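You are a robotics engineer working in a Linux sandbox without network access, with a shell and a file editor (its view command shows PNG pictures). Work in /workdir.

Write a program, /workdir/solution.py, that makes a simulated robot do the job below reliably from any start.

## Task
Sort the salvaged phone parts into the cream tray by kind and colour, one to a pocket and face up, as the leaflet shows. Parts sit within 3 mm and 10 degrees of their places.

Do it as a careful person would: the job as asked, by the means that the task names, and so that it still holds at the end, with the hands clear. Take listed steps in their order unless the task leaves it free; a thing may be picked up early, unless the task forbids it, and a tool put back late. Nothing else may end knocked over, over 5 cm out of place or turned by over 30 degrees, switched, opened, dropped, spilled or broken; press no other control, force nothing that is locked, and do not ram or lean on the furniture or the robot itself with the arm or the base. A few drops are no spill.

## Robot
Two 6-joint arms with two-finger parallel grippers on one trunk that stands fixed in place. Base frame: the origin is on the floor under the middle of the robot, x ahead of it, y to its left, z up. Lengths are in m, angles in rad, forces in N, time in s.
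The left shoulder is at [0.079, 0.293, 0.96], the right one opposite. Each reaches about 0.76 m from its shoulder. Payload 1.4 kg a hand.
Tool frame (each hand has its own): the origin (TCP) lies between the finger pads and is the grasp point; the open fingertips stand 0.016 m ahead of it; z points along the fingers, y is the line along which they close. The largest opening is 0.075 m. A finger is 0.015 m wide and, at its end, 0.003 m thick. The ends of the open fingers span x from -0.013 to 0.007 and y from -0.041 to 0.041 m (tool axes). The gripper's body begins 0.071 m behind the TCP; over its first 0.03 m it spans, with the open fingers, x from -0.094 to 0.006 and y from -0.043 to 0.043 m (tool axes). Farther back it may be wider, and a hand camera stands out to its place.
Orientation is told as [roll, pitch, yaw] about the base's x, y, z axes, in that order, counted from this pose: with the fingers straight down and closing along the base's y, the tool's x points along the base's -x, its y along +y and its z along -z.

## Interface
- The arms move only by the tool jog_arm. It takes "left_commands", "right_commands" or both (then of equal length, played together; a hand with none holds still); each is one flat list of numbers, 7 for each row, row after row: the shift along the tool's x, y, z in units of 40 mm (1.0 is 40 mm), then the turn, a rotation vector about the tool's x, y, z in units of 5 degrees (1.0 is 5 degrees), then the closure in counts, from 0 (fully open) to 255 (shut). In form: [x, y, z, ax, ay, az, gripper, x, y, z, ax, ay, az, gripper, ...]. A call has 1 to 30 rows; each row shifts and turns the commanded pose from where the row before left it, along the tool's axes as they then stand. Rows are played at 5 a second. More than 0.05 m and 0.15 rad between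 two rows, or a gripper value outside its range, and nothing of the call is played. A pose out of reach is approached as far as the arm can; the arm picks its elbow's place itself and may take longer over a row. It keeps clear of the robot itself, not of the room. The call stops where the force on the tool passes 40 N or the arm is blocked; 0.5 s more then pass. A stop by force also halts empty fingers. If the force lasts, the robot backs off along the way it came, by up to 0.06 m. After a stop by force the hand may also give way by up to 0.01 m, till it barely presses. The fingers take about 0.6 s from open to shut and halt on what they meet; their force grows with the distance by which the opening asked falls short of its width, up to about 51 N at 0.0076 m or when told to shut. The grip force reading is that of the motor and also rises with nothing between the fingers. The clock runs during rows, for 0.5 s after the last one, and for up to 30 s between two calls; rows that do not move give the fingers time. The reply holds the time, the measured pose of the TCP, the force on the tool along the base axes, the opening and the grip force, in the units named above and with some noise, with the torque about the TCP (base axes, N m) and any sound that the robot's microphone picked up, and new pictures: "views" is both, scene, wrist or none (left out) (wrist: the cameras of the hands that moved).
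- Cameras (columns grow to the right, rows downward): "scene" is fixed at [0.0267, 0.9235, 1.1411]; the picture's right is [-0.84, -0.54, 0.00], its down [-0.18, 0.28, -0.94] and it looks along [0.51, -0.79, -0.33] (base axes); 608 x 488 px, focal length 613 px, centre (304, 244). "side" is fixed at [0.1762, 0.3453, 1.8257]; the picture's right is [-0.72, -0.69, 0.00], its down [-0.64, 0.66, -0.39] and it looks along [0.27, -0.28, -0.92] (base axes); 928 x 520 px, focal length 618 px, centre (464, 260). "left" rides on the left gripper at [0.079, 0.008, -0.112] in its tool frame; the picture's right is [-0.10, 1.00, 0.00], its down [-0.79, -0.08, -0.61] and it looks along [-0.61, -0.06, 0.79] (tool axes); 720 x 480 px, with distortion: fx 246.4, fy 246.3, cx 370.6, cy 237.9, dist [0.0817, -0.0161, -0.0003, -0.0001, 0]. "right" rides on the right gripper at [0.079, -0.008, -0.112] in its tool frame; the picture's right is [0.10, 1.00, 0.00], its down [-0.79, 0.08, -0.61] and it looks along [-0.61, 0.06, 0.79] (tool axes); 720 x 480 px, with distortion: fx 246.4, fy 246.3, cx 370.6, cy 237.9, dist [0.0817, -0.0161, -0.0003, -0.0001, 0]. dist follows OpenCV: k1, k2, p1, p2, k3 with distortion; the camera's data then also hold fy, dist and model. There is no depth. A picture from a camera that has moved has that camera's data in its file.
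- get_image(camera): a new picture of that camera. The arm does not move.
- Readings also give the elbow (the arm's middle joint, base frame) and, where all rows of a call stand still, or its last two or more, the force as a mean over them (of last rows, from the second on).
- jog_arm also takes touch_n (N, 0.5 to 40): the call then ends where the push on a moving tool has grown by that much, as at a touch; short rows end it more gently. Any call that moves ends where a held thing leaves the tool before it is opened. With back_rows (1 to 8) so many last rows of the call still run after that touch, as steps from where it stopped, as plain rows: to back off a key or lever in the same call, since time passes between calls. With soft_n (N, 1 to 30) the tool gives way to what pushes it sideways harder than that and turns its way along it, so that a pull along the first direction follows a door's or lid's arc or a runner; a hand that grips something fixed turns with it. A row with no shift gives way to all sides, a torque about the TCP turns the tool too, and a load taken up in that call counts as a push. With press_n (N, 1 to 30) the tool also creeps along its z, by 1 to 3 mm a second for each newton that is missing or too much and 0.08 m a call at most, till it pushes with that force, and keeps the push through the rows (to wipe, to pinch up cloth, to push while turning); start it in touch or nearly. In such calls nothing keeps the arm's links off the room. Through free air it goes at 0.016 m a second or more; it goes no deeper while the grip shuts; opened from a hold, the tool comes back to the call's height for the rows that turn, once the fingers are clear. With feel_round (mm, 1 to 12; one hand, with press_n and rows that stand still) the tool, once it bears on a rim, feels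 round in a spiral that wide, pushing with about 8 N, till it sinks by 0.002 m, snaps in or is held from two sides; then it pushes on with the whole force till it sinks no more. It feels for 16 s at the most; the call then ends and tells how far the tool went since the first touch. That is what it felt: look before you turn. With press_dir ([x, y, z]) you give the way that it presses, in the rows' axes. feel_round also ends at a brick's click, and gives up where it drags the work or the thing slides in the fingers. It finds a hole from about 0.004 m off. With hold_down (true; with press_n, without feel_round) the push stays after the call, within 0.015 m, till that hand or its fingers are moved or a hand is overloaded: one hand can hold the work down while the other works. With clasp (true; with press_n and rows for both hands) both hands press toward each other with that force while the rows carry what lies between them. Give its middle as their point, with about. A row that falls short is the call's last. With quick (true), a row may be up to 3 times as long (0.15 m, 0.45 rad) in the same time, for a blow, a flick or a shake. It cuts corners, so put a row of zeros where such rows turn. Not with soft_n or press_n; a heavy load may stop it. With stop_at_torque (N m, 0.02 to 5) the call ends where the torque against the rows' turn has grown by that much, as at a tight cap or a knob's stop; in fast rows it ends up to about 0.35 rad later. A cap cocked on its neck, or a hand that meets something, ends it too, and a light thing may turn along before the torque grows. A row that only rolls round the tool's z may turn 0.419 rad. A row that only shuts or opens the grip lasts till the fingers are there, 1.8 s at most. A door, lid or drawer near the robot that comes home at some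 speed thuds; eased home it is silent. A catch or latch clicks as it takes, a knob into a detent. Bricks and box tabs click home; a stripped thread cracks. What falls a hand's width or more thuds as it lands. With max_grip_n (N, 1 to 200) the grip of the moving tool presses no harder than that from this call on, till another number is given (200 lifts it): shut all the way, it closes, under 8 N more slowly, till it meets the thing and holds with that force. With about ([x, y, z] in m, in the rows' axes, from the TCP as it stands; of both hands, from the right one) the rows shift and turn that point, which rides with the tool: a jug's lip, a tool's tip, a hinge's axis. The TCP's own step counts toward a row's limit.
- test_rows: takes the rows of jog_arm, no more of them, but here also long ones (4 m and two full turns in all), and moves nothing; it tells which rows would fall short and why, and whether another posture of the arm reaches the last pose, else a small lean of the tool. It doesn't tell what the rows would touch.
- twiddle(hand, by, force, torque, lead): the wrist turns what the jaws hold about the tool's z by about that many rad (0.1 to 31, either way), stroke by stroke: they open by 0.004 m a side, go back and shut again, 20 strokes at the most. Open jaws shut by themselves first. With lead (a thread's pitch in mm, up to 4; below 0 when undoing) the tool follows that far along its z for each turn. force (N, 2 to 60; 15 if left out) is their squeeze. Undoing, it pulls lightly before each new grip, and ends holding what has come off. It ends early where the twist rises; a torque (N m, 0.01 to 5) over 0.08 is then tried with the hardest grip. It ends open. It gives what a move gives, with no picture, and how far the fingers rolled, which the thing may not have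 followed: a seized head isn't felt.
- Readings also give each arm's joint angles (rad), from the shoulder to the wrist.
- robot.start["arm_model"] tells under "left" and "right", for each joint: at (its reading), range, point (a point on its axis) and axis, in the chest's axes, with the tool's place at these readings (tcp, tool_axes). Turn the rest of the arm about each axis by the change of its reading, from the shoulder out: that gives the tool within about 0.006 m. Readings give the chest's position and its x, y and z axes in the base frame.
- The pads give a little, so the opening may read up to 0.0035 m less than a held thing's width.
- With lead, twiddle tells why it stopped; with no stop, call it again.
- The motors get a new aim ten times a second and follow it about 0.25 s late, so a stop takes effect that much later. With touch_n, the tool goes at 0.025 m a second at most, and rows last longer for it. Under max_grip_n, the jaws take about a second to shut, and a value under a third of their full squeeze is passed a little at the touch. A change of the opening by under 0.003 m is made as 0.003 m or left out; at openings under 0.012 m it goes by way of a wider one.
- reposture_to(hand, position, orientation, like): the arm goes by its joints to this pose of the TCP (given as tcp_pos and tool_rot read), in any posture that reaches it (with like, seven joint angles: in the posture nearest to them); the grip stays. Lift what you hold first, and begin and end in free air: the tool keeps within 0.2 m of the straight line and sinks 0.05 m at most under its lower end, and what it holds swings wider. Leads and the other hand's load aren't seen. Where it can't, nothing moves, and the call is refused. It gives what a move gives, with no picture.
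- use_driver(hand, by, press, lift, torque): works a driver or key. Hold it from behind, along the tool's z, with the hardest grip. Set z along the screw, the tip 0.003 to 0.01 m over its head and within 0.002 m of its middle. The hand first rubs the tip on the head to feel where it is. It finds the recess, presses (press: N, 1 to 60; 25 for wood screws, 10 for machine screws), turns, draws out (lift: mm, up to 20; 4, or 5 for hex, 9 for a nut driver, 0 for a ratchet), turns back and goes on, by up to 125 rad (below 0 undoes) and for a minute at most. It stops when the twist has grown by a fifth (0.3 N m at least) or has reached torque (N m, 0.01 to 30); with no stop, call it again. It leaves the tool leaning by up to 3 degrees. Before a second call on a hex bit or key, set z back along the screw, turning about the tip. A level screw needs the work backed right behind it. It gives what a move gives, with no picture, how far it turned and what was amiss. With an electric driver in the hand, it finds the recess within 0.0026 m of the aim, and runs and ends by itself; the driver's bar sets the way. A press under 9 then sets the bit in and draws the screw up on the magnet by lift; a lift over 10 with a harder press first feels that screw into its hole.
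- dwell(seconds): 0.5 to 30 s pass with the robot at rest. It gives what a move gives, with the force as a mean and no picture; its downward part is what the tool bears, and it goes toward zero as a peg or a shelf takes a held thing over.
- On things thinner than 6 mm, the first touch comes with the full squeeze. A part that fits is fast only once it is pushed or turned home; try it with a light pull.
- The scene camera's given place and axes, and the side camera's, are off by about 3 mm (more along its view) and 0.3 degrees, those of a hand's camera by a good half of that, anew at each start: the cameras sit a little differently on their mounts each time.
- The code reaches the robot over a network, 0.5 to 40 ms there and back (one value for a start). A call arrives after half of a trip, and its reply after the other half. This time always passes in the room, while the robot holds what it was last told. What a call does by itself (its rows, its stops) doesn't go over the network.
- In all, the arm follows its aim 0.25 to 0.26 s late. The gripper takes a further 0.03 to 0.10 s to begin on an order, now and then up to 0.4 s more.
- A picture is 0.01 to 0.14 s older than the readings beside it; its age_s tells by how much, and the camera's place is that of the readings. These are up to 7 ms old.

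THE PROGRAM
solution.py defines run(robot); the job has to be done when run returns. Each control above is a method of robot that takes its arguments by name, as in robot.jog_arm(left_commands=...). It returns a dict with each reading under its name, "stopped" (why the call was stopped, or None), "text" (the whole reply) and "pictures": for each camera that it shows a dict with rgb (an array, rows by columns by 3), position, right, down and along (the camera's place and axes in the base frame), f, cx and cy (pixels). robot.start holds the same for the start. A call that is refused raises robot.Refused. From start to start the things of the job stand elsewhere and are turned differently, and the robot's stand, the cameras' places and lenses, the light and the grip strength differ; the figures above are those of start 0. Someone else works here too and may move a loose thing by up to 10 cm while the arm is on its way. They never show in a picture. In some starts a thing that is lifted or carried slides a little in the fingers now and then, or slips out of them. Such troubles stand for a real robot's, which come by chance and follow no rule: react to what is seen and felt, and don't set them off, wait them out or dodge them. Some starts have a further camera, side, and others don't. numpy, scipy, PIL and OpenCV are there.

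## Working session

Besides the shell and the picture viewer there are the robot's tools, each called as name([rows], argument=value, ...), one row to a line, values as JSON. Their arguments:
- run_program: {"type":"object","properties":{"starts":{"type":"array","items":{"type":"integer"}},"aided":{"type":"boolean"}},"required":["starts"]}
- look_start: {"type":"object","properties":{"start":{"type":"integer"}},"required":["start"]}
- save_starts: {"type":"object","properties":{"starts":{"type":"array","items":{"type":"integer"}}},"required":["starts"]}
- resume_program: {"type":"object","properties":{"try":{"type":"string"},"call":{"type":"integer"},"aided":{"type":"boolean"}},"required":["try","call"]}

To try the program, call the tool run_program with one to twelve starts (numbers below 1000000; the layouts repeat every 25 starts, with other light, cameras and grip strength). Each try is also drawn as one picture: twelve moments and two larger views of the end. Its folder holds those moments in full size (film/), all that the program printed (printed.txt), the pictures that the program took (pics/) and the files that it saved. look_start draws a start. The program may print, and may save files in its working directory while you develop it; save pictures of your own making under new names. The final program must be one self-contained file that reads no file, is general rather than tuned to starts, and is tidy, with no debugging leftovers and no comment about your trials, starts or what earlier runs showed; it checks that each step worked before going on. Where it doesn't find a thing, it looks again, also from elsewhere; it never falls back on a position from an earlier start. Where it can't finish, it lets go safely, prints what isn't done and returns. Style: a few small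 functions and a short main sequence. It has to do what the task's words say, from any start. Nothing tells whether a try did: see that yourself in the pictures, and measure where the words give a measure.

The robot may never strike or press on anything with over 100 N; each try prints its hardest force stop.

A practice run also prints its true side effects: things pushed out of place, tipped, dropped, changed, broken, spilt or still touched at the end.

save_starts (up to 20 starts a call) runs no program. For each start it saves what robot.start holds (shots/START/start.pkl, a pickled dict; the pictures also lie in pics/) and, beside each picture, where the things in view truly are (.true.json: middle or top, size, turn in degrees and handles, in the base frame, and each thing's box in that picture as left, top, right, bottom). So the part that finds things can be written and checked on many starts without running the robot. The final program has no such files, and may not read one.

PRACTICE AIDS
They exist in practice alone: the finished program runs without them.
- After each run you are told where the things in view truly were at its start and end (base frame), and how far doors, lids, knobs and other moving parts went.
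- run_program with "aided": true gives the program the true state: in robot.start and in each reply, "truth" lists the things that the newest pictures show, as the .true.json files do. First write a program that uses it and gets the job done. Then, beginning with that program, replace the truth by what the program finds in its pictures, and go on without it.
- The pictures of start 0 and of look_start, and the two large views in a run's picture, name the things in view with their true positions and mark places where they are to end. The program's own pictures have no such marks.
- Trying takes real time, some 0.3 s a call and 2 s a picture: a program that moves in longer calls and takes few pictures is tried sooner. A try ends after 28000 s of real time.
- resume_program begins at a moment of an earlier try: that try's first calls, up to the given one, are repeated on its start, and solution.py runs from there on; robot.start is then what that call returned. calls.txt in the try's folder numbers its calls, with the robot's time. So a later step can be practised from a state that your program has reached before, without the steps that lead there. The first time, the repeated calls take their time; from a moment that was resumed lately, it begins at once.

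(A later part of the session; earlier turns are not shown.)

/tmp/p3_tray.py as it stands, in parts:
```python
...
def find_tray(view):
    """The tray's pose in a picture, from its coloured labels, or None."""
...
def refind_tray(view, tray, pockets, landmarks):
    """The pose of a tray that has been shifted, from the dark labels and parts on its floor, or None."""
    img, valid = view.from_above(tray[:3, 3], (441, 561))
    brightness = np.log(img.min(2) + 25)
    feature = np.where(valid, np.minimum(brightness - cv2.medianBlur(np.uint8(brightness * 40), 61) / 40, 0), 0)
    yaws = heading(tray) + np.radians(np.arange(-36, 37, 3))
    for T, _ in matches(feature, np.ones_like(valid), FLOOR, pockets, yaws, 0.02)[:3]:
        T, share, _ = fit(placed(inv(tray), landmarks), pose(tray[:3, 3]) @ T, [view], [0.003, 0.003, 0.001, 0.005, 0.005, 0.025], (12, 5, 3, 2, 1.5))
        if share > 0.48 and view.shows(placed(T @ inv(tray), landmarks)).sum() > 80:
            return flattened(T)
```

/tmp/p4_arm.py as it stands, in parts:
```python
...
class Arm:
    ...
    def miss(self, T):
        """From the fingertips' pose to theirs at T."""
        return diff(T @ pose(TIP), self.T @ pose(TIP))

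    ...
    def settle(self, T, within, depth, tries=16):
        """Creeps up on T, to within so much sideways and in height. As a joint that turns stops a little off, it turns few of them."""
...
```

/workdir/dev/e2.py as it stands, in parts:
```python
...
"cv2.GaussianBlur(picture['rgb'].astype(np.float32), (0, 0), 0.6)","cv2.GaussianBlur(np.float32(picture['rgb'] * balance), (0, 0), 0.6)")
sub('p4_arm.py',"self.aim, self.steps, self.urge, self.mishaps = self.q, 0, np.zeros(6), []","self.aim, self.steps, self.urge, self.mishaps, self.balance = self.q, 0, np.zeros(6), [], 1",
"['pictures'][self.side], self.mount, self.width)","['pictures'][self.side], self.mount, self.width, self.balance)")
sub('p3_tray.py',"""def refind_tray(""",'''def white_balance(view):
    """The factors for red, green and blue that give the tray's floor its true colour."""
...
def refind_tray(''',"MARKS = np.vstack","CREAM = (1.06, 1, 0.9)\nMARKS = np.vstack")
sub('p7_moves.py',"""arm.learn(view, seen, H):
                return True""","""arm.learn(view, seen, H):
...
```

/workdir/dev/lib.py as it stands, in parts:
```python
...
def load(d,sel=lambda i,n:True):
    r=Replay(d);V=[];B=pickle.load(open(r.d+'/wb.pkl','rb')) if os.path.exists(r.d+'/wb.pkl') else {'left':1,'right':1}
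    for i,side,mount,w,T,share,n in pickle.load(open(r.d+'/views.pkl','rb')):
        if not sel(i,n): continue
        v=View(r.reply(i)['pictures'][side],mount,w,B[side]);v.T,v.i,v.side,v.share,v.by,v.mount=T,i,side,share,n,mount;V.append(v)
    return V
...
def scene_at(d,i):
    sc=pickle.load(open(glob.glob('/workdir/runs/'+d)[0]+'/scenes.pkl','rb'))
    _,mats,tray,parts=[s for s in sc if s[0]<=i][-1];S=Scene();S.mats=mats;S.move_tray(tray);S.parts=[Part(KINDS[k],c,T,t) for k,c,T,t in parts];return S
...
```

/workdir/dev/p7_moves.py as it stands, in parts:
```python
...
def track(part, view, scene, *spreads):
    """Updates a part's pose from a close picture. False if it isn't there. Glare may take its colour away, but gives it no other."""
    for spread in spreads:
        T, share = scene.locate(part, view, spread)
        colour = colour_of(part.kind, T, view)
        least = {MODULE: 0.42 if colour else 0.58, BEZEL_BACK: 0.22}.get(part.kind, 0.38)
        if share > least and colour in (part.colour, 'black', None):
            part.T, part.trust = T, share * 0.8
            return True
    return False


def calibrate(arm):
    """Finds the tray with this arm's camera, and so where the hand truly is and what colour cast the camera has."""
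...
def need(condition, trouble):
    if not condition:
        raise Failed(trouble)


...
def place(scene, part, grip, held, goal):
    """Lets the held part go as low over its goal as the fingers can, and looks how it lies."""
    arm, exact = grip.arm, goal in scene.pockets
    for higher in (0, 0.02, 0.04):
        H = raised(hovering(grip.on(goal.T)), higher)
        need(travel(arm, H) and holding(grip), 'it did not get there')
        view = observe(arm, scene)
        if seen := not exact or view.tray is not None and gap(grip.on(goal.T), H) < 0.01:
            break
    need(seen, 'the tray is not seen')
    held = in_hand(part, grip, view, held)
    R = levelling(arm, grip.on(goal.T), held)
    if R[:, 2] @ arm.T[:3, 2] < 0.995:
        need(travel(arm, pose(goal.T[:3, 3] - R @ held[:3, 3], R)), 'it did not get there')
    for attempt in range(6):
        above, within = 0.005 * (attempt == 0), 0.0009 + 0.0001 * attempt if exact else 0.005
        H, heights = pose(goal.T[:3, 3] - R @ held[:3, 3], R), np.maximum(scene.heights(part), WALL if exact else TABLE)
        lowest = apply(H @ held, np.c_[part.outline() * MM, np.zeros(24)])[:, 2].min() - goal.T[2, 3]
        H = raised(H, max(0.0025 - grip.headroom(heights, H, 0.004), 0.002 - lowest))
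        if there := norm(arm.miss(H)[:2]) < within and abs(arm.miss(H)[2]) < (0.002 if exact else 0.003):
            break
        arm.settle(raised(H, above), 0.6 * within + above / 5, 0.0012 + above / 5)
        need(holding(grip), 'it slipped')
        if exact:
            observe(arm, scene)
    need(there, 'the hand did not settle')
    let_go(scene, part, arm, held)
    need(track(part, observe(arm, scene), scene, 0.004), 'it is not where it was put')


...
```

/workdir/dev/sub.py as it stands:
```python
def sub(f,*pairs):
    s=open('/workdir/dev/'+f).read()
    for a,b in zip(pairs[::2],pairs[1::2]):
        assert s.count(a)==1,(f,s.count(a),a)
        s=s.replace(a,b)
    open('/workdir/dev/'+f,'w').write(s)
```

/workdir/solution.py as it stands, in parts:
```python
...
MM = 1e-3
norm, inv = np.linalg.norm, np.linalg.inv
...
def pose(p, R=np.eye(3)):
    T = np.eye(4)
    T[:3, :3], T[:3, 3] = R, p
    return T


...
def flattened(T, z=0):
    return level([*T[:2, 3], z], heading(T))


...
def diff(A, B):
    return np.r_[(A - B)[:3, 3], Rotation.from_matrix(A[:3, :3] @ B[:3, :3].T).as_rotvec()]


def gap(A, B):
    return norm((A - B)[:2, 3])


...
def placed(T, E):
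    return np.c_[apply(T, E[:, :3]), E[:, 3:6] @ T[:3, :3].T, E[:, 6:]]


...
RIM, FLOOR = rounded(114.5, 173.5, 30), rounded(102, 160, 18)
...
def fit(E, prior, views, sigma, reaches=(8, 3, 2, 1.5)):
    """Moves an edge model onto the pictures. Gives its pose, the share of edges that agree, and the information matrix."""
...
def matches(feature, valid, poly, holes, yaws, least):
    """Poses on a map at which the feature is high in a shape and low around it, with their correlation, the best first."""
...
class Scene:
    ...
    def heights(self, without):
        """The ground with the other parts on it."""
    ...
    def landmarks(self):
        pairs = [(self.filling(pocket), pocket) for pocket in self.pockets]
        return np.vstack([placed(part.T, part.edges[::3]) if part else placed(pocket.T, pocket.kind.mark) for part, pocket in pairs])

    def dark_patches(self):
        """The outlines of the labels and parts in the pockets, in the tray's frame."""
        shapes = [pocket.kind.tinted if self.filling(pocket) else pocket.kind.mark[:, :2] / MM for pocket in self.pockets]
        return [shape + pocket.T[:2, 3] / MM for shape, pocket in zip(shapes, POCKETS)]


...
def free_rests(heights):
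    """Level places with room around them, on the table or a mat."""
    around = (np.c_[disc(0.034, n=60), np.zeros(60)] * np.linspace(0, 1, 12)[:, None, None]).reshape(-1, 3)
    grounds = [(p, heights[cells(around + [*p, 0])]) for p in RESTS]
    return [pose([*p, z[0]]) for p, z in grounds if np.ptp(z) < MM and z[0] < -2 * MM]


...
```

```bash
cd /workdir/dev; mkdir -p bak/v14; cp p[0-9]_*.py log.py bak/v14/; python - <<'E'
from sub import sub
sub('p3_tray.py','''    for T, _ in matches(feature, np.ones_like(valid), FLOOR, pockets, yaws, 0.02)[:3]:
        T, share, _ = fit(placed(inv(tray), landmarks), pose(tray[:3, 3]) @ T, [view], [0.003, 0.003, 0.001, 0.005, 0.005, 0.025], (12, 5, 3, 2, 1.5))
''','''    guesses = [pose(tray[:3, 3]) @ T for T, _ in matches(feature, np.ones_like(valid), FLOOR, pockets, yaws, 0.02)[:3]]
    for guess in guesses + [flattened(T) for T in [find_tray(view)] if T is not None]:
        T, share, _ = fit(placed(inv(tray), landmarks), guess, [view], [0.003, 0.003, 0.001, 0.005, 0.005, 0.025], (12, 5, 3, 2, 1.5))
''')
sub('p4_arm.py','''                break
        return False

    def shut''','''                break
        self.steps = 0
        return False

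    def shut''')
sub('p7_moves.py','''    need(seen, 'the tray is not seen')
''','''    need(seen, 'the tray is not seen')
    need(exact or any(gap(T, goal.T) < MM for T in free_rests(scene.heights(part))), 'its place has been taken')
''','''    arm, exact = grip.arm, goal in scene.pockets
''','''    arm, exact, settled = grip.arm, goal in scene.pockets, True
''','''        if there := norm(arm.miss(H)[:2]) < within and abs(arm.miss(H)[2]) < (0.002 if exact else 0.003):
            break
        arm.settle(''','''        there = norm(arm.miss(H)[:2]) < within and abs(arm.miss(H)[2]) < (0.002 if exact else 0.003)
        if there or not settled:
            break
        settled = arm.settle(''')
E
cat > q43.py <<'E'
from lib import *
view=load('040_start104',lambda i,n:i in (125,))[0];S=scene_at('040_start104',125)
T=refind_tray(view,S.tray,S.dark_patches(),S.landmarks());print(None if T is None else diff(T,np.eye(4))*1e3)
E
python q43.py; sh build.sh; tail -c 300 ../solution.py
```

```text
[-144.2   44.1    0.     0.     0.  -281.2]
Recorder(robot);t=time.time()
    try: old(REC)
    except Cut: print('CUT')
    finally: note('END',round(time.time()-t),'s');REC.save()
@wrap(None,'draw_out')
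def _(old,scene,part,grip):
    T=part.T;note('DRAW',mm(T)[:3],scene.way_out(part)*1e3);old(scene,part,grip);note('   DRAWN',mm(part.T,T))
```

run_program(starts=[107,108,109,110,111,112,113,114,115,116,117,118])

```text
start 107: the program ran to its end; ended at 1022 s after 666 calls; force stops 0; side effects: none; picture: runs/041_start107/film.png
truly, at the start (base frame, m): charge port board middle [0.541, -0.245, 0.732], turned 85.0 degrees; charge port board middle [0.605, -0.238, 0.732], turned -100.0 degrees; charge port board middle [0.531, 0.472, 0.732], turned 99.0 degrees; charge port board middle [0.594, 0.47, 0.732], turned 99.0 degrees; charge port board middle [0.533, 0.38, 0.732], turned -86.0 degrees; charge port board middle [0.408, 0.475, 0.732], turned -98.0 degrees; dual sim holder middle [0.467, -0.161, 0.731], turned -85.0 degrees; dual sim holder middle [0.534, -0.153, 0.731], turned 98.0 degrees; dual sim holder middle [0.48, -0.254, 0.731], turned 94.0 degrees; dual sim holder middle [0.35, 0.476, 0.731], turned -112.0 degrees; dual sim holder middle [0.596, -0.145, 0.731], turned -94.0 degrees; dual sim holder middle [0.589, 0.379, 0.731], turned 73.0 degrees; camera bezel middle [0.35, -0.176, 0.731], turned -101.0 degrees; camera module middle [0.642, 0.492, 0.724], turned -105.0 degrees; camera bezel middle [0.357, -0.268, 0.731], turned -71.0 degrees; camera module middle [0.627, -0.049, 0.724], turned 23.0 degrees
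truly, at the end (base frame, m): charge port board middle [0.527, 0.21, 0.729], turned -90.0 degrees; charge port board middle [0.567, 0.21, 0.729], turned -93.0 degrees; charge port board middle [0.528, 0.111, 0.729], turned -90.0 degrees; charge port board middle [0.566, 0.109, 0.729], turned -90.0 degrees; charge port board middle [0.566, 0.01, 0.729], turned -89.0 degrees; charge port board middle [0.528, 0.01, 0.729], turned -94.0 degrees; dual sim holder middle [0.473, 0.045, 0.728], turned -90.0 degrees; dual sim holder middle [0.472, -0.014, 0.728], turned -91.0 degrees; dual sim holder middle [0.437, 0.045, 0.728], turned -91.0 degrees; dual sim holder middle [0.437, -0.015, 0.728], turned -91.0 degrees; dual sim holder middle [0.402, 0.045, 0.728], turned -92.0 degrees; dual sim holder middle [0.402, -0.014, 0.728], turned -91.0 degrees; camera bezel middle [0.41, 0.153, 0.728], turned 1.0 degrees; camera module middle [0.412, 0.207, 0.731], turned -178.0 degrees; camera bezel middle [0.41, 0.107, 0.728], turned 1.0 degrees; camera module middle [0.461, 0.207, 0.731], turned 88.0 degrees
All parts are in their pockets.

start 108: the program ran to its end; ended at 1121 s after 736 calls; force stops 0; side effects: none; picture: runs/041_start108/film.png
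truly, at the start (base frame, m): charge port board middle [0.55, -0.395, 0.732], turned 83.0 degrees; charge port board middle [0.615, -0.39, 0.732], turned -102.0 degrees; charge port board middle [0.523, 0.302, 0.732], turned 100.0 degrees; charge port board middle [0.586, 0.301, 0.732], turned 100.0 degrees; charge port board middle [0.527, 0.21, 0.732], turned -85.0 degrees; charge port board middle [0.4, 0.302, 0.732], turned -97.0 degrees; dual sim holder middle [0.48, -0.308, 0.731], turned -87.0 degrees; dual sim holder middle [0.547, -0.303, 0.731], turned 95.0 degrees; dual sim holder middle [0.489, -0.401, 0.731], turned 92.0 degrees; dual sim holder middle [0.342, 0.303, 0.731], turned -111.0 degrees; dual sim holder middle [0.61, -0.298, 0.731], turned -96.0 degrees; dual sim holder middle [0.583, 0.209, 0.731], turned 74.0 degrees; camera bezel middle [0.363, -0.317, 0.731], turned -104.0 degrees; camera module middle [0.66, 0.223, 0.724], turned 132.0 degrees; camera bezel middle [0.365, -0.409, 0.731], turned -73.0 degrees; camera module middle [0.65, -0.174, 0.724], turned -100.0 degrees
truly, at the end (base frame, m): charge port board middle [0.528, 0.06, 0.729], turned -89.0 degrees; charge port board middle [0.567, 0.059, 0.729], turned -90.0 degrees; charge port board middle [0.527, -0.04, 0.729], turned -90.0 degrees; charge port board middle [0.566, -0.04, 0.729], turned -89.0 degrees; charge port board middle [0.566, -0.141, 0.729], turned -89.0 degrees; charge port board middle [0.527, -0.14, 0.729], turned -89.0 degrees; dual sim holder middle [0.472, -0.105, 0.728], turned -90.0 degrees; dual sim holder middle [0.471, -0.164, 0.728], turned -90.0 degrees; dual sim holder middle [0.437, -0.106, 0.728], turned -92.0 degrees; dual sim holder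 middle [0.437, -0.165, 0.728], turned -90.0 degrees; dual sim holder middle [0.402, -0.105, 0.728], turned -90.0 degrees; dual sim holder middle [0.402, -0.165, 0.728], turned -89.0 degrees; camera bezel middle [0.411, 0.003, 0.728], turned -91.0 degrees; camera module middle [0.462, 0.095, 0.731], turned 177.0 degrees; camera bezel middle [0.411, -0.043, 0.728], turned -91.0 degrees; camera module middle [0.461, 0.057, 0.731], turned -1.0 degrees
All parts are in their pockets.

start 109: the program ran to its end; ended at 1280 s after 796 calls; force stops 0; side effects: none; picture: runs/041_start109/film.png
truly, at the start (base frame, m): charge port board middle [0.543, -0.336, 0.732], turned 79.0 degrees; charge port board middle [0.608, -0.336, 0.732], turned -106.0 degrees; charge port board middle [0.543, 0.4, 0.732], turned 99.0 degrees; charge port board middle [0.605, 0.398, 0.732], turned 99.0 degrees; charge port board middle [0.545, 0.308, 0.732], turned -86.0 degrees; charge port board middle [0.42, 0.403, 0.732], turned -98.0 degrees; dual sim holder middle [0.479, -0.244, 0.731], turned -91.0 degrees; dual sim holder middle [0.547, -0.244, 0.731], turned 92.0 degrees; dual sim holder middle [0.482, -0.338, 0.731], turned 88.0 degrees; dual sim holder middle [0.361, 0.404, 0.731], turned -112.0 degrees; dual sim holder middle [0.609, -0.243, 0.731], turned -100.0 degrees; dual sim holder middle [0.601, 0.306, 0.731], turned 73.0 degrees; camera bezel middle [0.361, -0.247, 0.731], turned -107.0 degrees; camera module middle [0.587, 0.416, 0.73], turned 162.0 degrees; camera bezel middle [0.358, -0.339, 0.731], turned -77.0 degrees; camera module middle [0.357, -0.203, 0.727], turned -132.0 degrees
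truly, at the end (base frame, m): charge port board middle [0.565, 0.161, 0.729], turned -90.0 degrees; charge port board middle [0.528, 0.16, 0.729], turned -90.0 degrees; charge port board middle [0.527, 0.06, 0.729], turned -88.0 degrees; charge port board middle [0.566, 0.06, 0.729], turned -89.0 degrees; charge port board middle [0.566, -0.04, 0.729], turned -89.0 degrees; charge port board middle [0.527, -0.04, 0.729], turned -89.0 degrees; dual sim holder middle [0.472, -0.004, 0.728], turned -90.0 degrees; dual sim holder middle [0.471, -0.064, 0.728], turned -90.0 degrees; dual sim holder middle [0.437, -0.005, 0.728], turned -90.0 degrees; dual sim holder middle [0.436, -0.064, 0.728], turned -90.0 degrees; dual sim holder middle [0.402, -0.005, 0.728], turned -91.0 degrees; dual sim holder middle [0.402, -0.064, 0.728], turned -89.0 degrees; camera bezel middle [0.41, 0.103, 0.728], turned 90.0 degrees; camera module middle [0.411, 0.157, 0.731], turned -3.0 degrees; camera bezel middle [0.411, 0.057, 0.728], turned -90.0 degrees; camera module middle [0.41, 0.195, 0.731], turned -94.0 degrees
Trouble with a module: the fingers missed it.
Trouble with a module: it is not there.
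Trouble with a module: it is not there.
All parts are in their pockets.

start 110: the program ran to its end; ended at 1535 s after 943 calls; force stops 0; side effects: none; picture: runs/041_start110/film.png
truly, at the start (base frame, m): charge port board middle [0.565, -0.362, 0.732], turned 75.0 degrees; charge port board middle [0.63, -0.367, 0.732], turned -110.0 degrees; charge port board middle [0.569, 0.361, 0.732], turned 101.0 degrees; charge port board middle [0.632, 0.361, 0.732], turned 101.0 degrees; charge port board middle [0.574, 0.269, 0.732], turned -84.0 degrees; charge port board middle [0.446, 0.36, 0.732], turned -96.0 degrees; dual sim holder middle [0.508, -0.267, 0.731], turned -95.0 degrees; dual sim holder middle [0.575, -0.271, 0.731], turned 87.0 degrees; dual sim holder middle [0.503, -0.36, 0.731], turned 84.0 degrees; dual sim holder middle [0.388, 0.362, 0.736], turned -115.0 degrees; dual sim holder middle [0.637, -0.274, 0.731], turned -104.0 degrees; dual sim holder middle [0.63, 0.269, 0.731], turned 75.0 degrees; camera bezel middle [0.39, -0.26, 0.731], turned -111.0 degrees; camera module middle [0.343, 0.089, 0.724], turned 174.0 degrees; camera bezel middle [0.38, -0.352, 0.731], turned -81.0 degrees; camera module middle [0.673, -0.376, 0.726], turned 111.0 degrees
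truly, at the end (base frame, m): charge port board middle [0.578, 0.103, 0.729], turned -90.0 degrees; charge port board middle [0.616, 0.104, 0.729], turned -91.0 degrees; charge port board middle [0.577, 0.003, 0.729], turned -92.0 degrees; charge port board middle [0.617, 0.004, 0.729], turned -91.0 degrees; charge port board middle [0.617, -0.097, 0.729], turned -89.0 degrees; charge port board middle [0.578, -0.097, 0.729], turned -90.0 degrees; dual sim holder middle [0.523, -0.062, 0.728], turned -91.0 degrees; dual sim holder middle [0.523, -0.121, 0.728], turned -90.0 degrees; dual sim holder middle [0.488, -0.062, 0.728], turned -91.0 degrees; dual sim holder middle [0.487, -0.121, 0.728], turned -87.0 degrees; dual sim holder middle [0.452, -0.062, 0.728], turned -92.0 degrees; dual sim holder middle [0.453, -0.121, 0.728], turned -89.0 degrees; camera bezel middle [0.462, 0.046, 0.728], turned -89.0 degrees; camera module middle [0.511, 0.138, 0.731], turned -180.0 degrees; camera bezel middle [0.462, 0.0, 0.728], turned -91.0 degrees; camera module middle [0.462, 0.1, 0.731], turned -180.0 degrees
Trouble with a black board: it did not get there.
Trouble with a black board: the fingers missed it.
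Trouble with a yellow holder: the fingers missed it.
Trouble with a yellow holder: it did not get there.
Trouble with a purple holder: it is not there.
All parts are in their pockets.

start 111: the program ran to its end; ended at 1213 s after 780 calls; force stops 0; side effects: none; picture: runs/041_start111/film.png
truly, at the start (base frame, m): charge port board middle [0.502, -0.194, 0.732], turned 82.0 degrees; charge port board middle [0.567, -0.19, 0.732], turned -102.0 degrees; charge port board middle [0.545, 0.506, 0.732], turned 102.0 degrees; charge port board middle [0.608, 0.508, 0.732], turned 103.0 degrees; charge port board middle [0.552, 0.415, 0.732], turned -82.0 degrees; charge port board middle [0.422, 0.502, 0.732], turned -95.0 degrees; dual sim holder middle [0.433, -0.106, 0.731], turned -88.0 degrees; dual sim holder middle [0.5, -0.102, 0.731], turned 95.0 degrees; dual sim holder middle [0.441, -0.199, 0.731], turned 91.0 degrees; dual sim holder middle [0.364, 0.501, 0.731], turned -109.0 degrees; dual sim holder middle [0.563, -0.097, 0.731], turned -97.0 degrees; dual sim holder middle [0.608, 0.416, 0.731], turned 76.0 degrees; camera bezel middle [0.315, -0.115, 0.731], turned -104.0 degrees; camera module middle [0.283, 0.218, 0.724], turned 26.0 degrees; camera bezel middle [0.317, -0.207, 0.731], turned -74.0 degrees; camera module middle [0.289, -0.113, 0.734], turned 22.0 degrees
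truly, at the end (base frame, m): charge port board middle [0.528, 0.26, 0.729], turned -90.0 degrees; charge port board middle [0.566, 0.259, 0.729], turned -91.0 degrees; charge port board middle [0.566, 0.159, 0.729], turned -90.0 degrees; charge port board middle [0.526, 0.16, 0.729], turned -91.0 degrees; charge port board middle [0.566, 0.059, 0.729], turned -89.0 degrees; charge port board middle [0.527, 0.06, 0.729], turned -91.0 degrees; dual sim holder middle [0.471, 0.036, 0.728], turned -91.0 degrees; dual sim holder middle [0.472, 0.094, 0.728], turned -91.0 degrees; dual sim holder middle [0.437, 0.095, 0.728], turned -91.0 degrees; dual sim holder middle [0.438, 0.036, 0.728], turned -90.0 degrees; dual sim holder middle [0.402, 0.095, 0.728], turned -89.0 degrees; dual sim holder middle [0.402, 0.035, 0.728], turned -90.0 degrees; camera bezel middle [0.411, 0.202, 0.728], turned -91.0 degrees; camera module middle [0.461, 0.257, 0.731], turned 90.0 degrees; camera bezel middle [0.411, 0.156, 0.728], turned -89.0 degrees; camera module middle [0.411, 0.257, 0.731], turned 91.0 degrees
Trouble with a blue board: it did not get there.
Trouble with a blue board: the hand did not settle.
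Trouble with a yellow holder: it is in its pocket after all.
Trouble with a purple holder: it did not get there.
Trouble with a bezel: the hand did not settle.
All parts are in their pockets.

start 112: the program ran to its end; ended at 1302 s after 809 calls; force stops 0; side effects: none; picture: runs/041_start112/film.png
truly, at the start (base frame, m): charge port board middle [0.454, -0.273, 0.732], turned 77.0 degrees; charge port board middle [0.519, -0.274, 0.732], turned -108.0 degrees; charge port board middle [0.485, 0.446, 0.732], turned 99.0 degrees; charge port board middle [0.547, 0.444, 0.732], turned 99.0 degrees; charge port board middle [0.486, 0.354, 0.732], turned -86.0 degrees; charge port board middle [0.362, 0.45, 0.732], turned -98.0 degrees; dual sim holder middle [0.393, -0.179, 0.731], turned -93.0 degrees; dual sim holder middle [0.46, -0.181, 0.731], turned 90.0 degrees; dual sim holder middle [0.392, -0.273, 0.731], turned 86.0 degrees; dual sim holder middle [0.303, 0.452, 0.731], turned -113.0 degrees; dual sim holder middle [0.523, -0.181, 0.731], turned -102.0 degrees; dual sim holder middle [0.542, 0.352, 0.731], turned 73.0 degrees; camera bezel middle [0.275, -0.178, 0.731], turned -109.0 degrees; camera module middle [0.209, 0.061, 0.724], turned -116.0 degrees; camera bezel middle [0.269, -0.269, 0.731], turned -79.0 degrees; camera module middle [0.541, -0.146, 0.727], turned 117.0 degrees
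truly, at the end (base frame, m): charge port board middle [0.477, 0.21, 0.729], turned -90.0 degrees; charge port board middle [0.517, 0.21, 0.729], turned -91.0 degrees; charge port board middle [0.477, 0.109, 0.729], turned -90.0 degrees; charge port board middle [0.516, 0.11, 0.729], turned -91.0 degrees; charge port board middle [0.516, 0.009, 0.729], turned -89.0 degrees; charge port board middle [0.477, 0.01, 0.729], turned -90.0 degrees; dual sim holder middle [0.423, 0.044, 0.728], turned -90.0 degrees; dual sim holder middle [0.422, -0.014, 0.728], turned -91.0 degrees; dual sim holder middle [0.387, 0.045, 0.728], turned -90.0 degrees; dual sim holder middle [0.387, -0.014, 0.728], turned -88.0 degrees; dual sim holder middle [0.352, 0.046, 0.728], turned -90.0 degrees; dual sim holder middle [0.352, -0.014, 0.728], turned -90.0 degrees; camera bezel middle [0.36, 0.153, 0.728], turned -1.0 degrees; camera module middle [0.412, 0.207, 0.731], turned -2.0 degrees; camera bezel middle [0.36, 0.108, 0.728], turned 89.0 degrees; camera module middle [0.362, 0.244, 0.731], turned 180.0 degrees
Trouble with a black board: it did not get there.
Trouble with a red holder: it did not get there.
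Trouble with a module: it is in its pocket after all.
All parts are in their pockets.

start 113: the program ran to its end; ended at 1133 s after 728 calls; force stops 0; side effects: none; picture: runs/041_start113/film.png
truly, at the start (base frame, m): charge port board middle [0.565, -0.317, 0.732], turned 67.0 degrees; charge port board middle [0.628, -0.33, 0.732], turned -118.0 degrees; charge port board middle [0.563, 0.415, 0.732], turned 105.0 degrees; charge port board middle [0.625, 0.42, 0.732], turned 106.0 degrees; charge port board middle [0.574, 0.324, 0.732], turned -79.0 degrees; charge port board middle [0.44, 0.405, 0.732], turned -91.0 degrees; dual sim holder middle [0.521, -0.214, 0.731], turned -103.0 degrees; dual sim holder middle [0.587, -0.228, 0.731], turned 79.0 degrees; dual sim holder middle [0.504, -0.306, 0.731], turned 76.0 degrees; dual sim holder middle [0.382, 0.4, 0.731], turned -106.0 degrees; dual sim holder middle [0.649, -0.24, 0.731], turned -112.0 degrees; dual sim holder middle [0.63, 0.329, 0.731], turned 80.0 degrees; camera bezel middle [0.406, -0.191, 0.731], turned -120.0 degrees; camera module middle [0.505, 0.271, 0.727], turned -65.0 degrees; camera bezel middle [0.383, -0.28, 0.731], turned -89.0 degrees; camera module middle [0.553, -0.286, 0.727], turned 147.0 degrees
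truly, at the end (base frame, m): charge port board middle [0.615, 0.161, 0.729], turned -89.0 degrees; charge port board middle [0.578, 0.159, 0.729], turned -90.0 degrees; charge port board middle [0.616, 0.061, 0.729], turned -89.0 degrees; charge port board middle [0.577, 0.059, 0.729], turned -90.0 degrees; charge port board middle [0.616, -0.04, 0.729], turned -90.0 degrees; charge port board middle [0.577, -0.04, 0.729], turned -91.0 degrees; dual sim holder middle [0.522, -0.005, 0.728], turned -91.0 degrees; dual sim holder middle [0.522, -0.064, 0.728], turned -89.0 degrees; dual sim holder middle [0.487, -0.005, 0.728], turned -92.0 degrees; dual sim holder middle [0.487, -0.064, 0.728], turned -92.0 degrees; dual sim holder middle [0.453, -0.006, 0.728], turned -89.0 degrees; dual sim holder middle [0.452, -0.065, 0.728], turned -90.0 degrees; camera bezel middle [0.461, 0.103, 0.728], turned 89.0 degrees; camera module middle [0.511, 0.195, 0.731], turned -91.0 degrees; camera bezel middle [0.461, 0.057, 0.728], turned -91.0 degrees; camera module middle [0.461, 0.158, 0.731], turned -90.0 degrees
All parts are in their pockets.

start 114: the program ran to its end; ended at 1296 s after 765 calls; force stops 0; side effects: none; picture: runs/041_start114/film.png
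truly, at the start (base frame, m): charge port board middle [0.519, -0.326, 0.732], turned 77.0 degrees; charge port board middle [0.583, -0.329, 0.732], turned -108.0 degrees; charge port board middle [0.571, 0.369, 0.732], turned 102.0 degrees; charge port board middle [0.634, 0.371, 0.732], turned 103.0 degrees; charge port board middle [0.579, 0.278, 0.732], turned -82.0 degrees; charge port board middle [0.449, 0.365, 0.732], turned -94.0 degrees; dual sim holder middle [0.459, -0.232, 0.731], turned -93.0 degrees; dual sim holder middle [0.526, -0.234, 0.731], turned 89.0 degrees; dual sim holder middle [0.457, -0.329, 0.736], turned 85.0 degrees; dual sim holder middle [0.39, 0.363, 0.731], turned -109.0 degrees; dual sim holder middle [0.589, -0.236, 0.731], turned -102.0 degrees; dual sim holder middle [0.635, 0.279, 0.731], turned 77.0 degrees; camera bezel middle [0.341, -0.229, 0.731], turned -110.0 degrees; camera module middle [0.354, 0.321, 0.727], turned 96.0 degrees; camera bezel middle [0.333, -0.321, 0.731], turned -80.0 degrees; camera module middle [0.448, -0.342, 0.731], turned -13.0 degrees
truly, at the end (base frame, m): charge port board middle [0.566, 0.11, 0.729], turned -91.0 degrees; charge port board middle [0.527, 0.11, 0.729], turned -90.0 degrees; charge port board middle [0.566, 0.01, 0.729], turned -91.0 degrees; charge port board middle [0.527, 0.009, 0.729], turned -91.0 degrees; charge port board middle [0.565, -0.09, 0.729], turned -90.0 degrees; charge port board middle [0.528, -0.091, 0.729], turned -96.0 degrees; dual sim holder middle [0.472, -0.055, 0.728], turned -90.0 degrees; dual sim holder middle [0.472, -0.115, 0.728], turned -92.0 degrees; dual sim holder middle [0.437, -0.055, 0.728], turned -90.0 degrees; dual sim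 holder middle [0.437, -0.114, 0.728], turned -88.0 degrees; dual sim holder middle [0.401, -0.055, 0.728], turned -89.0 degrees; dual sim holder middle [0.402, -0.114, 0.728], turned -91.0 degrees; camera bezel middle [0.41, 0.053, 0.728], turned -89.0 degrees; camera module middle [0.462, 0.107, 0.731], turned 90.0 degrees; camera bezel middle [0.411, 0.007, 0.728], turned -89.0 degrees; camera module middle [0.411, 0.107, 0.731], turned 89.0 degrees
Trouble with a green board: it is not there.
Trouble with a yellow holder: the fingers missed it.
Trouble with a module: it is not there.
Trouble with a module: it is not there.
Trouble with a module: it is not there.
All parts are in their pockets.

start 115: the program ran to its end; ended at 1200 s after 779 calls; force stops 0; side effects: none; picture: runs/041_start115/film.png
truly, at the start (base frame, m): charge port board middle [0.49, -0.277, 0.732], turned 79.0 degrees; charge port board middle [0.555, -0.276, 0.732], turned -105.0 degrees; charge port board middle [0.559, 0.463, 0.732], turned 101.0 degrees; charge port board middle [0.622, 0.464, 0.732], turned 102.0 degrees; charge port board middle [0.565, 0.371, 0.732], turned -83.0 degrees; charge port board middle [0.437, 0.461, 0.732], turned -95.0 degrees; dual sim holder middle [0.426, -0.186, 0.731], turned -91.0 degrees; dual sim holder middle [0.493, -0.185, 0.731], turned 92.0 degrees; dual sim holder middle [0.429, -0.279, 0.731], turned 88.0 degrees; dual sim holder middle [0.378, 0.46, 0.731], turned -110.0 degrees; dual sim holder middle [0.556, -0.183, 0.731], turned -100.0 degrees; dual sim holder middle [0.621, 0.372, 0.731], turned 75.0 degrees; camera bezel middle [0.308, -0.189, 0.731], turned -107.0 degrees; camera module middle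 [0.313, 0.117, 0.724], turned 73.0 degrees; camera bezel middle [0.305, -0.281, 0.731], turned -77.0 degrees; camera module middle [0.53, -0.181, 0.734], turned 49.0 degrees
truly, at the end (base frame, m): charge port board middle [0.527, 0.21, 0.729], turned -91.0 degrees; charge port board middle [0.566, 0.21, 0.729], turned -91.0 degrees; charge port board middle [0.567, 0.109, 0.729], turned -91.0 degrees; charge port board middle [0.527, 0.11, 0.729], turned -90.0 degrees; charge port board middle [0.566, 0.01, 0.729], turned -89.0 degrees; charge port board middle [0.527, 0.01, 0.729], turned -90.0 degrees; dual sim holder middle [0.472, -0.015, 0.728], turned -89.0 degrees; dual sim holder middle [0.472, 0.045, 0.728], turned -92.0 degrees; dual sim holder middle [0.437, 0.045, 0.728], turned -90.0 degrees; dual sim holder middle [0.437, -0.014, 0.728], turned -90.0 degrees; dual sim holder middle [0.402, 0.045, 0.728], turned -88.0 degrees; dual sim holder middle [0.402, -0.014, 0.728], turned -91.0 degrees; camera bezel middle [0.41, 0.152, 0.728], turned -91.0 degrees; camera module middle [0.461, 0.208, 0.731], turned 90.0 degrees; camera bezel middle [0.411, 0.108, 0.728], turned 0.0 degrees; camera module middle [0.41, 0.207, 0.731], turned 92.0 degrees
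Trouble with a yellow holder: it did not get there.
Trouble with a yellow holder: it slipped.
Trouble with a purple holder: the hand did not settle.
All parts are in their pockets.

start 116: the program ran to its end; ended at 1215 s after 751 calls; force stops 0; side effects: none; picture: runs/041_start116/film.png
truly, at the start (base frame, m): charge port board middle [0.535, -0.32, 0.732], turned 78.0 degrees; charge port board middle [0.6, -0.321, 0.732], turned -107.0 degrees; charge port board middle [0.513, 0.418, 0.732], turned 98.0 degrees; charge port board middle [0.576, 0.415, 0.732], turned 98.0 degrees; charge port board middle [0.513, 0.326, 0.732], turned -87.0 degrees; charge port board middle [0.39, 0.423, 0.732], turned -99.0 degrees; dual sim holder middle [0.473, -0.228, 0.731], turned -92.0 degrees; dual sim holder middle [0.54, -0.228, 0.731], turned 91.0 degrees; dual sim holder middle [0.474, -0.321, 0.731], turned 87.0 degrees; dual sim holder middle [0.332, 0.426, 0.731], turned -114.0 degrees; dual sim holder middle [0.603, -0.228, 0.731], turned -101.0 degrees; dual sim holder middle [0.569, 0.323, 0.731], turned 72.0 degrees; camera bezel middle [0.355, -0.228, 0.731], turned -108.0 degrees; camera module middle [0.472, 0.468, 0.727], turned -55.0 degrees; camera bezel middle [0.35, -0.32, 0.731], turned -78.0 degrees; camera module middle [0.357, -0.191, 0.727], turned -137.0 degrees
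truly, at the end (base frame, m): charge port board middle [0.569, 0.16, 0.729], turned -90.0 degrees; charge port board middle [0.531, 0.161, 0.729], turned -90.0 degrees; charge port board middle [0.531, 0.06, 0.729], turned -90.0 degrees; charge port board middle [0.569, 0.06, 0.729], turned -91.0 degrees; charge port board middle [0.569, -0.04, 0.729], turned -90.0 degrees; charge port board middle [0.53, -0.04, 0.729], turned -93.0 degrees; dual sim holder middle [0.475, -0.004, 0.728], turned -87.0 degrees; dual sim holder middle [0.475, -0.063, 0.728], turned -90.0 degrees; dual sim holder middle [0.441, -0.005, 0.728], turned -90.0 degrees; dual sim holder middle [0.44, -0.064, 0.728], turned -89.0 degrees; dual sim holder middle [0.406, -0.004, 0.728], turned -90.0 degrees; dual sim holder middle [0.406, -0.063, 0.728], turned -89.0 degrees; camera bezel middle [0.414, 0.104, 0.728], turned -91.0 degrees; camera module middle [0.415, 0.196, 0.731], turned -90.0 degrees; camera bezel middle [0.415, 0.058, 0.728], turned 1.0 degrees; camera module middle [0.415, 0.158, 0.731], turned -90.0 degrees
Trouble with a blue board: the fingers missed it.
Trouble with a blue board: it is not where it was put.
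Trouble with a yellow holder: it is not there.
Trouble with a purple holder: the fingers missed it.
Trouble with a purple holder: the fingers missed it.
All parts are in their pockets.

start 117: the program ran to its end; ended at 1299 s after 836 calls; force stops 0; side effects: none; picture: runs/041_start117/film.png
truly, at the start (base frame, m): charge port board middle [0.558, -0.448, 0.732], turned 71.0 degrees; charge port board middle [0.623, -0.457, 0.732], turned -114.0 degrees; charge port board middle [0.513, 0.323, 0.732], turned 98.0 degrees; charge port board middle [0.575, 0.319, 0.732], turned 98.0 degrees; charge port board middle [0.512, 0.231, 0.732], turned -87.0 degrees; charge port board middle [0.39, 0.329, 0.732], turned -99.0 degrees; dual sim holder middle [0.508, -0.348, 0.731], turned -99.0 degrees; dual sim holder middle [0.575, -0.357, 0.731], turned 83.0 degrees; dual sim holder middle [0.497, -0.441, 0.731], turned 80.0 degrees; dual sim holder middle [0.332, 0.332, 0.731], turned -114.0 degrees; dual sim holder middle [0.637, -0.365, 0.731], turned -108.0 degrees; dual sim holder middle [0.568, 0.228, 0.731], turned 72.0 degrees; camera bezel middle [0.391, -0.333, 0.731], turned -116.0 degrees; camera module middle [0.499, 0.271, 0.727], turned 68.0 degrees; camera bezel middle [0.375, -0.424, 0.731], turned -85.0 degrees; camera module middle [0.436, -0.363, 0.727], turned 79.0 degrees
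truly, at the end (base frame, m): charge port board middle [0.527, 0.059, 0.729], turned -93.0 degrees; charge port board middle [0.566, 0.059, 0.729], turned -91.0 degrees; charge port board middle [0.527, -0.042, 0.729], turned -89.0 degrees; charge port board middle [0.566, -0.041, 0.729], turned -90.0 degrees; charge port board middle [0.565, -0.142, 0.729], turned -90.0 degrees; charge port board middle [0.526, -0.142, 0.729], turned -90.0 degrees; dual sim holder middle [0.472, -0.106, 0.728], turned -91.0 degrees; dual sim holder middle [0.472, -0.165, 0.728], turned -89.0 degrees; dual sim holder middle [0.437, -0.107, 0.728], turned -89.0 degrees; dual sim holder middle [0.437, -0.165, 0.728], turned -90.0 degrees; dual sim holder middle [0.403, -0.106, 0.728], turned -90.0 degrees; dual sim holder middle [0.403, -0.166, 0.728], turned -91.0 degrees; camera bezel middle [0.412, 0.002, 0.728], turned -90.0 degrees; camera module middle [0.461, 0.055, 0.731], turned 89.0 degrees; camera bezel middle [0.41, -0.044, 0.728], turned -88.0 degrees; camera module middle [0.412, 0.056, 0.731], turned 0.0 degrees
Trouble with a green board: it did not get there.
Trouble with a purple holder: it did not get there.
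Trouble with a purple holder: it slipped.
Trouble with a module: it is in its pocket after all.
All parts are in their pockets.

start 118: the program ran to its end; ended at 1001 s after 638 calls; force stops 0; side effects: none; picture: runs/041_start118/film.png
truly, at the start (base frame, m): charge port board middle [0.571, -0.329, 0.732], turned 72.0 degrees; charge port board middle [0.636, -0.336, 0.732], turned -112.0 degrees; charge port board middle [0.469, 0.411, 0.732], turned 101.0 degrees; charge port board middle [0.532, 0.411, 0.732], turned 101.0 degrees; charge port board middle [0.474, 0.319, 0.732], turned -84.0 degrees; charge port board middle [0.346, 0.41, 0.732], turned -96.0 degrees; dual sim holder middle [0.519, -0.23, 0.731], turned -98.0 degrees; dual sim holder middle [0.586, -0.238, 0.731], turned 85.0 degrees; dual sim holder middle [0.51, -0.324, 0.731], turned 81.0 degrees; dual sim holder middle [0.288, 0.41, 0.731], turned -111.0 degrees; dual sim holder middle [0.648, -0.244, 0.731], turned -107.0 degrees; dual sim holder middle [0.53, 0.319, 0.731], turned 75.0 degrees; camera bezel middle [0.401, -0.219, 0.731], turned -114.0 degrees; camera module middle [0.302, 0.492, 0.724], turned 69.0 degrees; camera bezel middle [0.387, -0.31, 0.731], turned -84.0 degrees; camera module middle [0.579, -0.244, 0.736], turned 61.0 degrees
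truly, at the end (base frame, m): charge port board middle [0.515, 0.16, 0.729], turned -90.0 degrees; charge port board middle [0.477, 0.16, 0.729], turned -92.0 degrees; charge port board middle [0.477, 0.06, 0.729], turned -90.0 degrees; charge port board middle [0.516, 0.059, 0.729], turned -92.0 degrees; charge port board middle [0.517, -0.04, 0.729], turned -90.0 degrees; charge port board middle [0.477, -0.041, 0.729], turned -93.0 degrees; dual sim holder middle [0.422, -0.005, 0.728], turned -91.0 degrees; dual sim holder middle [0.422, -0.065, 0.728], turned -91.0 degrees; dual sim holder middle [0.388, -0.005, 0.728], turned -91.0 degrees; dual sim holder middle [0.387, -0.064, 0.728], turned -93.0 degrees; dual sim holder middle [0.352, -0.064, 0.728], turned -88.0 degrees; dual sim holder middle [0.352, -0.005, 0.728], turned -90.0 degrees; camera bezel middle [0.412, 0.057, 0.728], turned 1.0 degrees; camera module middle [0.362, 0.195, 0.731], turned 0.0 degrees; camera bezel middle [0.361, 0.058, 0.728], turned -1.0 degrees; camera module middle [0.36, 0.156, 0.731], turned -180.0 degrees
Trouble with a module: the hand did not settle.
All parts are in their pockets.
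```

```bash
cd /workdir/dev; cat q37.py; for d in ../runs/041*; do echo $d $(grep -c "sits.*WELL" $d/notes.txt) $(grep -c "BADLY" $d/notes.txt) $(grep END $d/notes.txt); grep BADLY $d/notes.txt; done; ls ../runs/041_start107/film
```

```text
from lib import *
import re
from multiprocessing import Pool
def joint(pocket,V):
    fits=[]
    for t in [(0,0),*disc(0.09,n=4)@turn([0,0,np.pi/4])[:2,:2]]:
        T=pocket.T@pose([0,0,0.0015*(norm(t)>0)],turn([*t,0]))
        fits.append(fit(pocket.edges,T,V,[.002,.002,.002,.06,.06,.06],(5,3,2,1.5))[:2])
    return max(fits,key=lambda f:f[1])
def one(d):
    N=open('../runs/'+d+'/notes.txt').read().split('\n')
    a=[int(l.split()[0]) for l in N if ' CHECK' in l][-1]
    S=scene_at(d,a);mv=[l for l in N if 'TRAY MOVED' in l]
    if mv: S.move_tray(moved(np.eye(4),np.array(list(map(float,mv[-1].split('[')[1].split(']')[0].split())))*MM))
    V=load(d,lambda i,n:a<=i<=a+15);out=[]
    for k in S.pockets:
        W=sorted((v for v in V if v.share and v.share>FOUND and v.shows_well(k)),key=lambda v:gap(v.T,k.T))[:4]
        if not W: out.append((d,str(k),0,np.zeros(6),0));continue
        T,s=joint(k,W);out.append((d,str(k),len(W),diff(inv(k.T)@T,np.eye(4))*1e3,s))
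    return out
if __name__=='__main__':
    D=[d.split('/')[-1] for p in sys.argv[1:] for d in sorted(glob.glob('../runs/'+p))]
    with Pool(2) as P: R=sum(P.map(one,D),[])
    for n in ('board','holder','bezel','module'):
        A=np.array([r[3] for r in R if n in r[1]]);print(n,len(A),'mean',A.mean(0)[:5],'std',A.std(0)[:5])
        for r in sorted([r for r in R if n in r[1]],key=lambda r:-norm(r[3][3:5]))[:4]: print('   tilt',*r[:4],round(r[4],2))
        for r in sorted([r for r in R if n in r[1]],key=lambda r:-r[3][2])[:4]: print('   z',*r[:4],round(r[4],2))
../runs/041_start107 20 0 666 END 927 s
../runs/041_start108 20 0 736 END 960 s
../runs/041_start109 58 4 796 END 1079 s
713    sits module BADLY [ -2.5  -0.    1.6  27.8 195.8 120.2] 0.7
720    sits module BADLY [ -2.5  -0.4   1.6 -12.6 175.1  97.1] 0.72
753    sits module BADLY [ -2.2   0.3   1.5  31.  191.2 -15. ] 0.69
760    sits module BADLY [ -2.1  -0.3   1.7 -26.5 169.1 -27.9] 0.74
../runs/041_start110 58 4 943 END 1262 s
830    sits module BADLY [ -2.7  -0.2   1.7  14.4 164.7  44.1] 0.72
845    sits module BADLY [ -2.5   0.1   1.4  51.  143.8  84.4] 0.74
881    sits module BADLY [ -3.2  -1.6   1.8  10.9 176.7   4.8] 0.68
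896    sits module BADLY [ -3.2  -1.4   1.7 -18.4 156.8  27.9] 0.71
../runs/041_start111 20 0 780 END 1057 s
../runs/041_start112 20 0 809 END 1110 s
../runs/041_start113 20 0 728 END 1014 s
../runs/041_start114 20 0 765 END 1125 s
../runs/041_start115 20 0 779 END 1045 s
../runs/041_start116 20 0 751 END 1067 s
../runs/041_start117 38 4 836 END 1117 s
735    sits module BADLY [ -2.7  -0.1   1.8  23.7 172.5 -48.3] 0.64
735    sits module BADLY [  1.1   2.9   1.9 158.2 -73.8 -56.1] 0.66
747    sits module BADLY [ -2.9  -0.4   2.  -37.8 175.3 -77.7] 0.63
753    sits module BADLY [   1.4    2.9    1.7  155.5 -100.6  -55.5] 0.72
../runs/041_start118 20 0 638 END 921 s
00_0s.png
01_27s.png
02_85s.png
03_146s.png
04_193s.png
05_247s.png
06_327s.png
07_409s.png
08_510s.png
09_637s.png
10_834s.png
11_1022s.png
```

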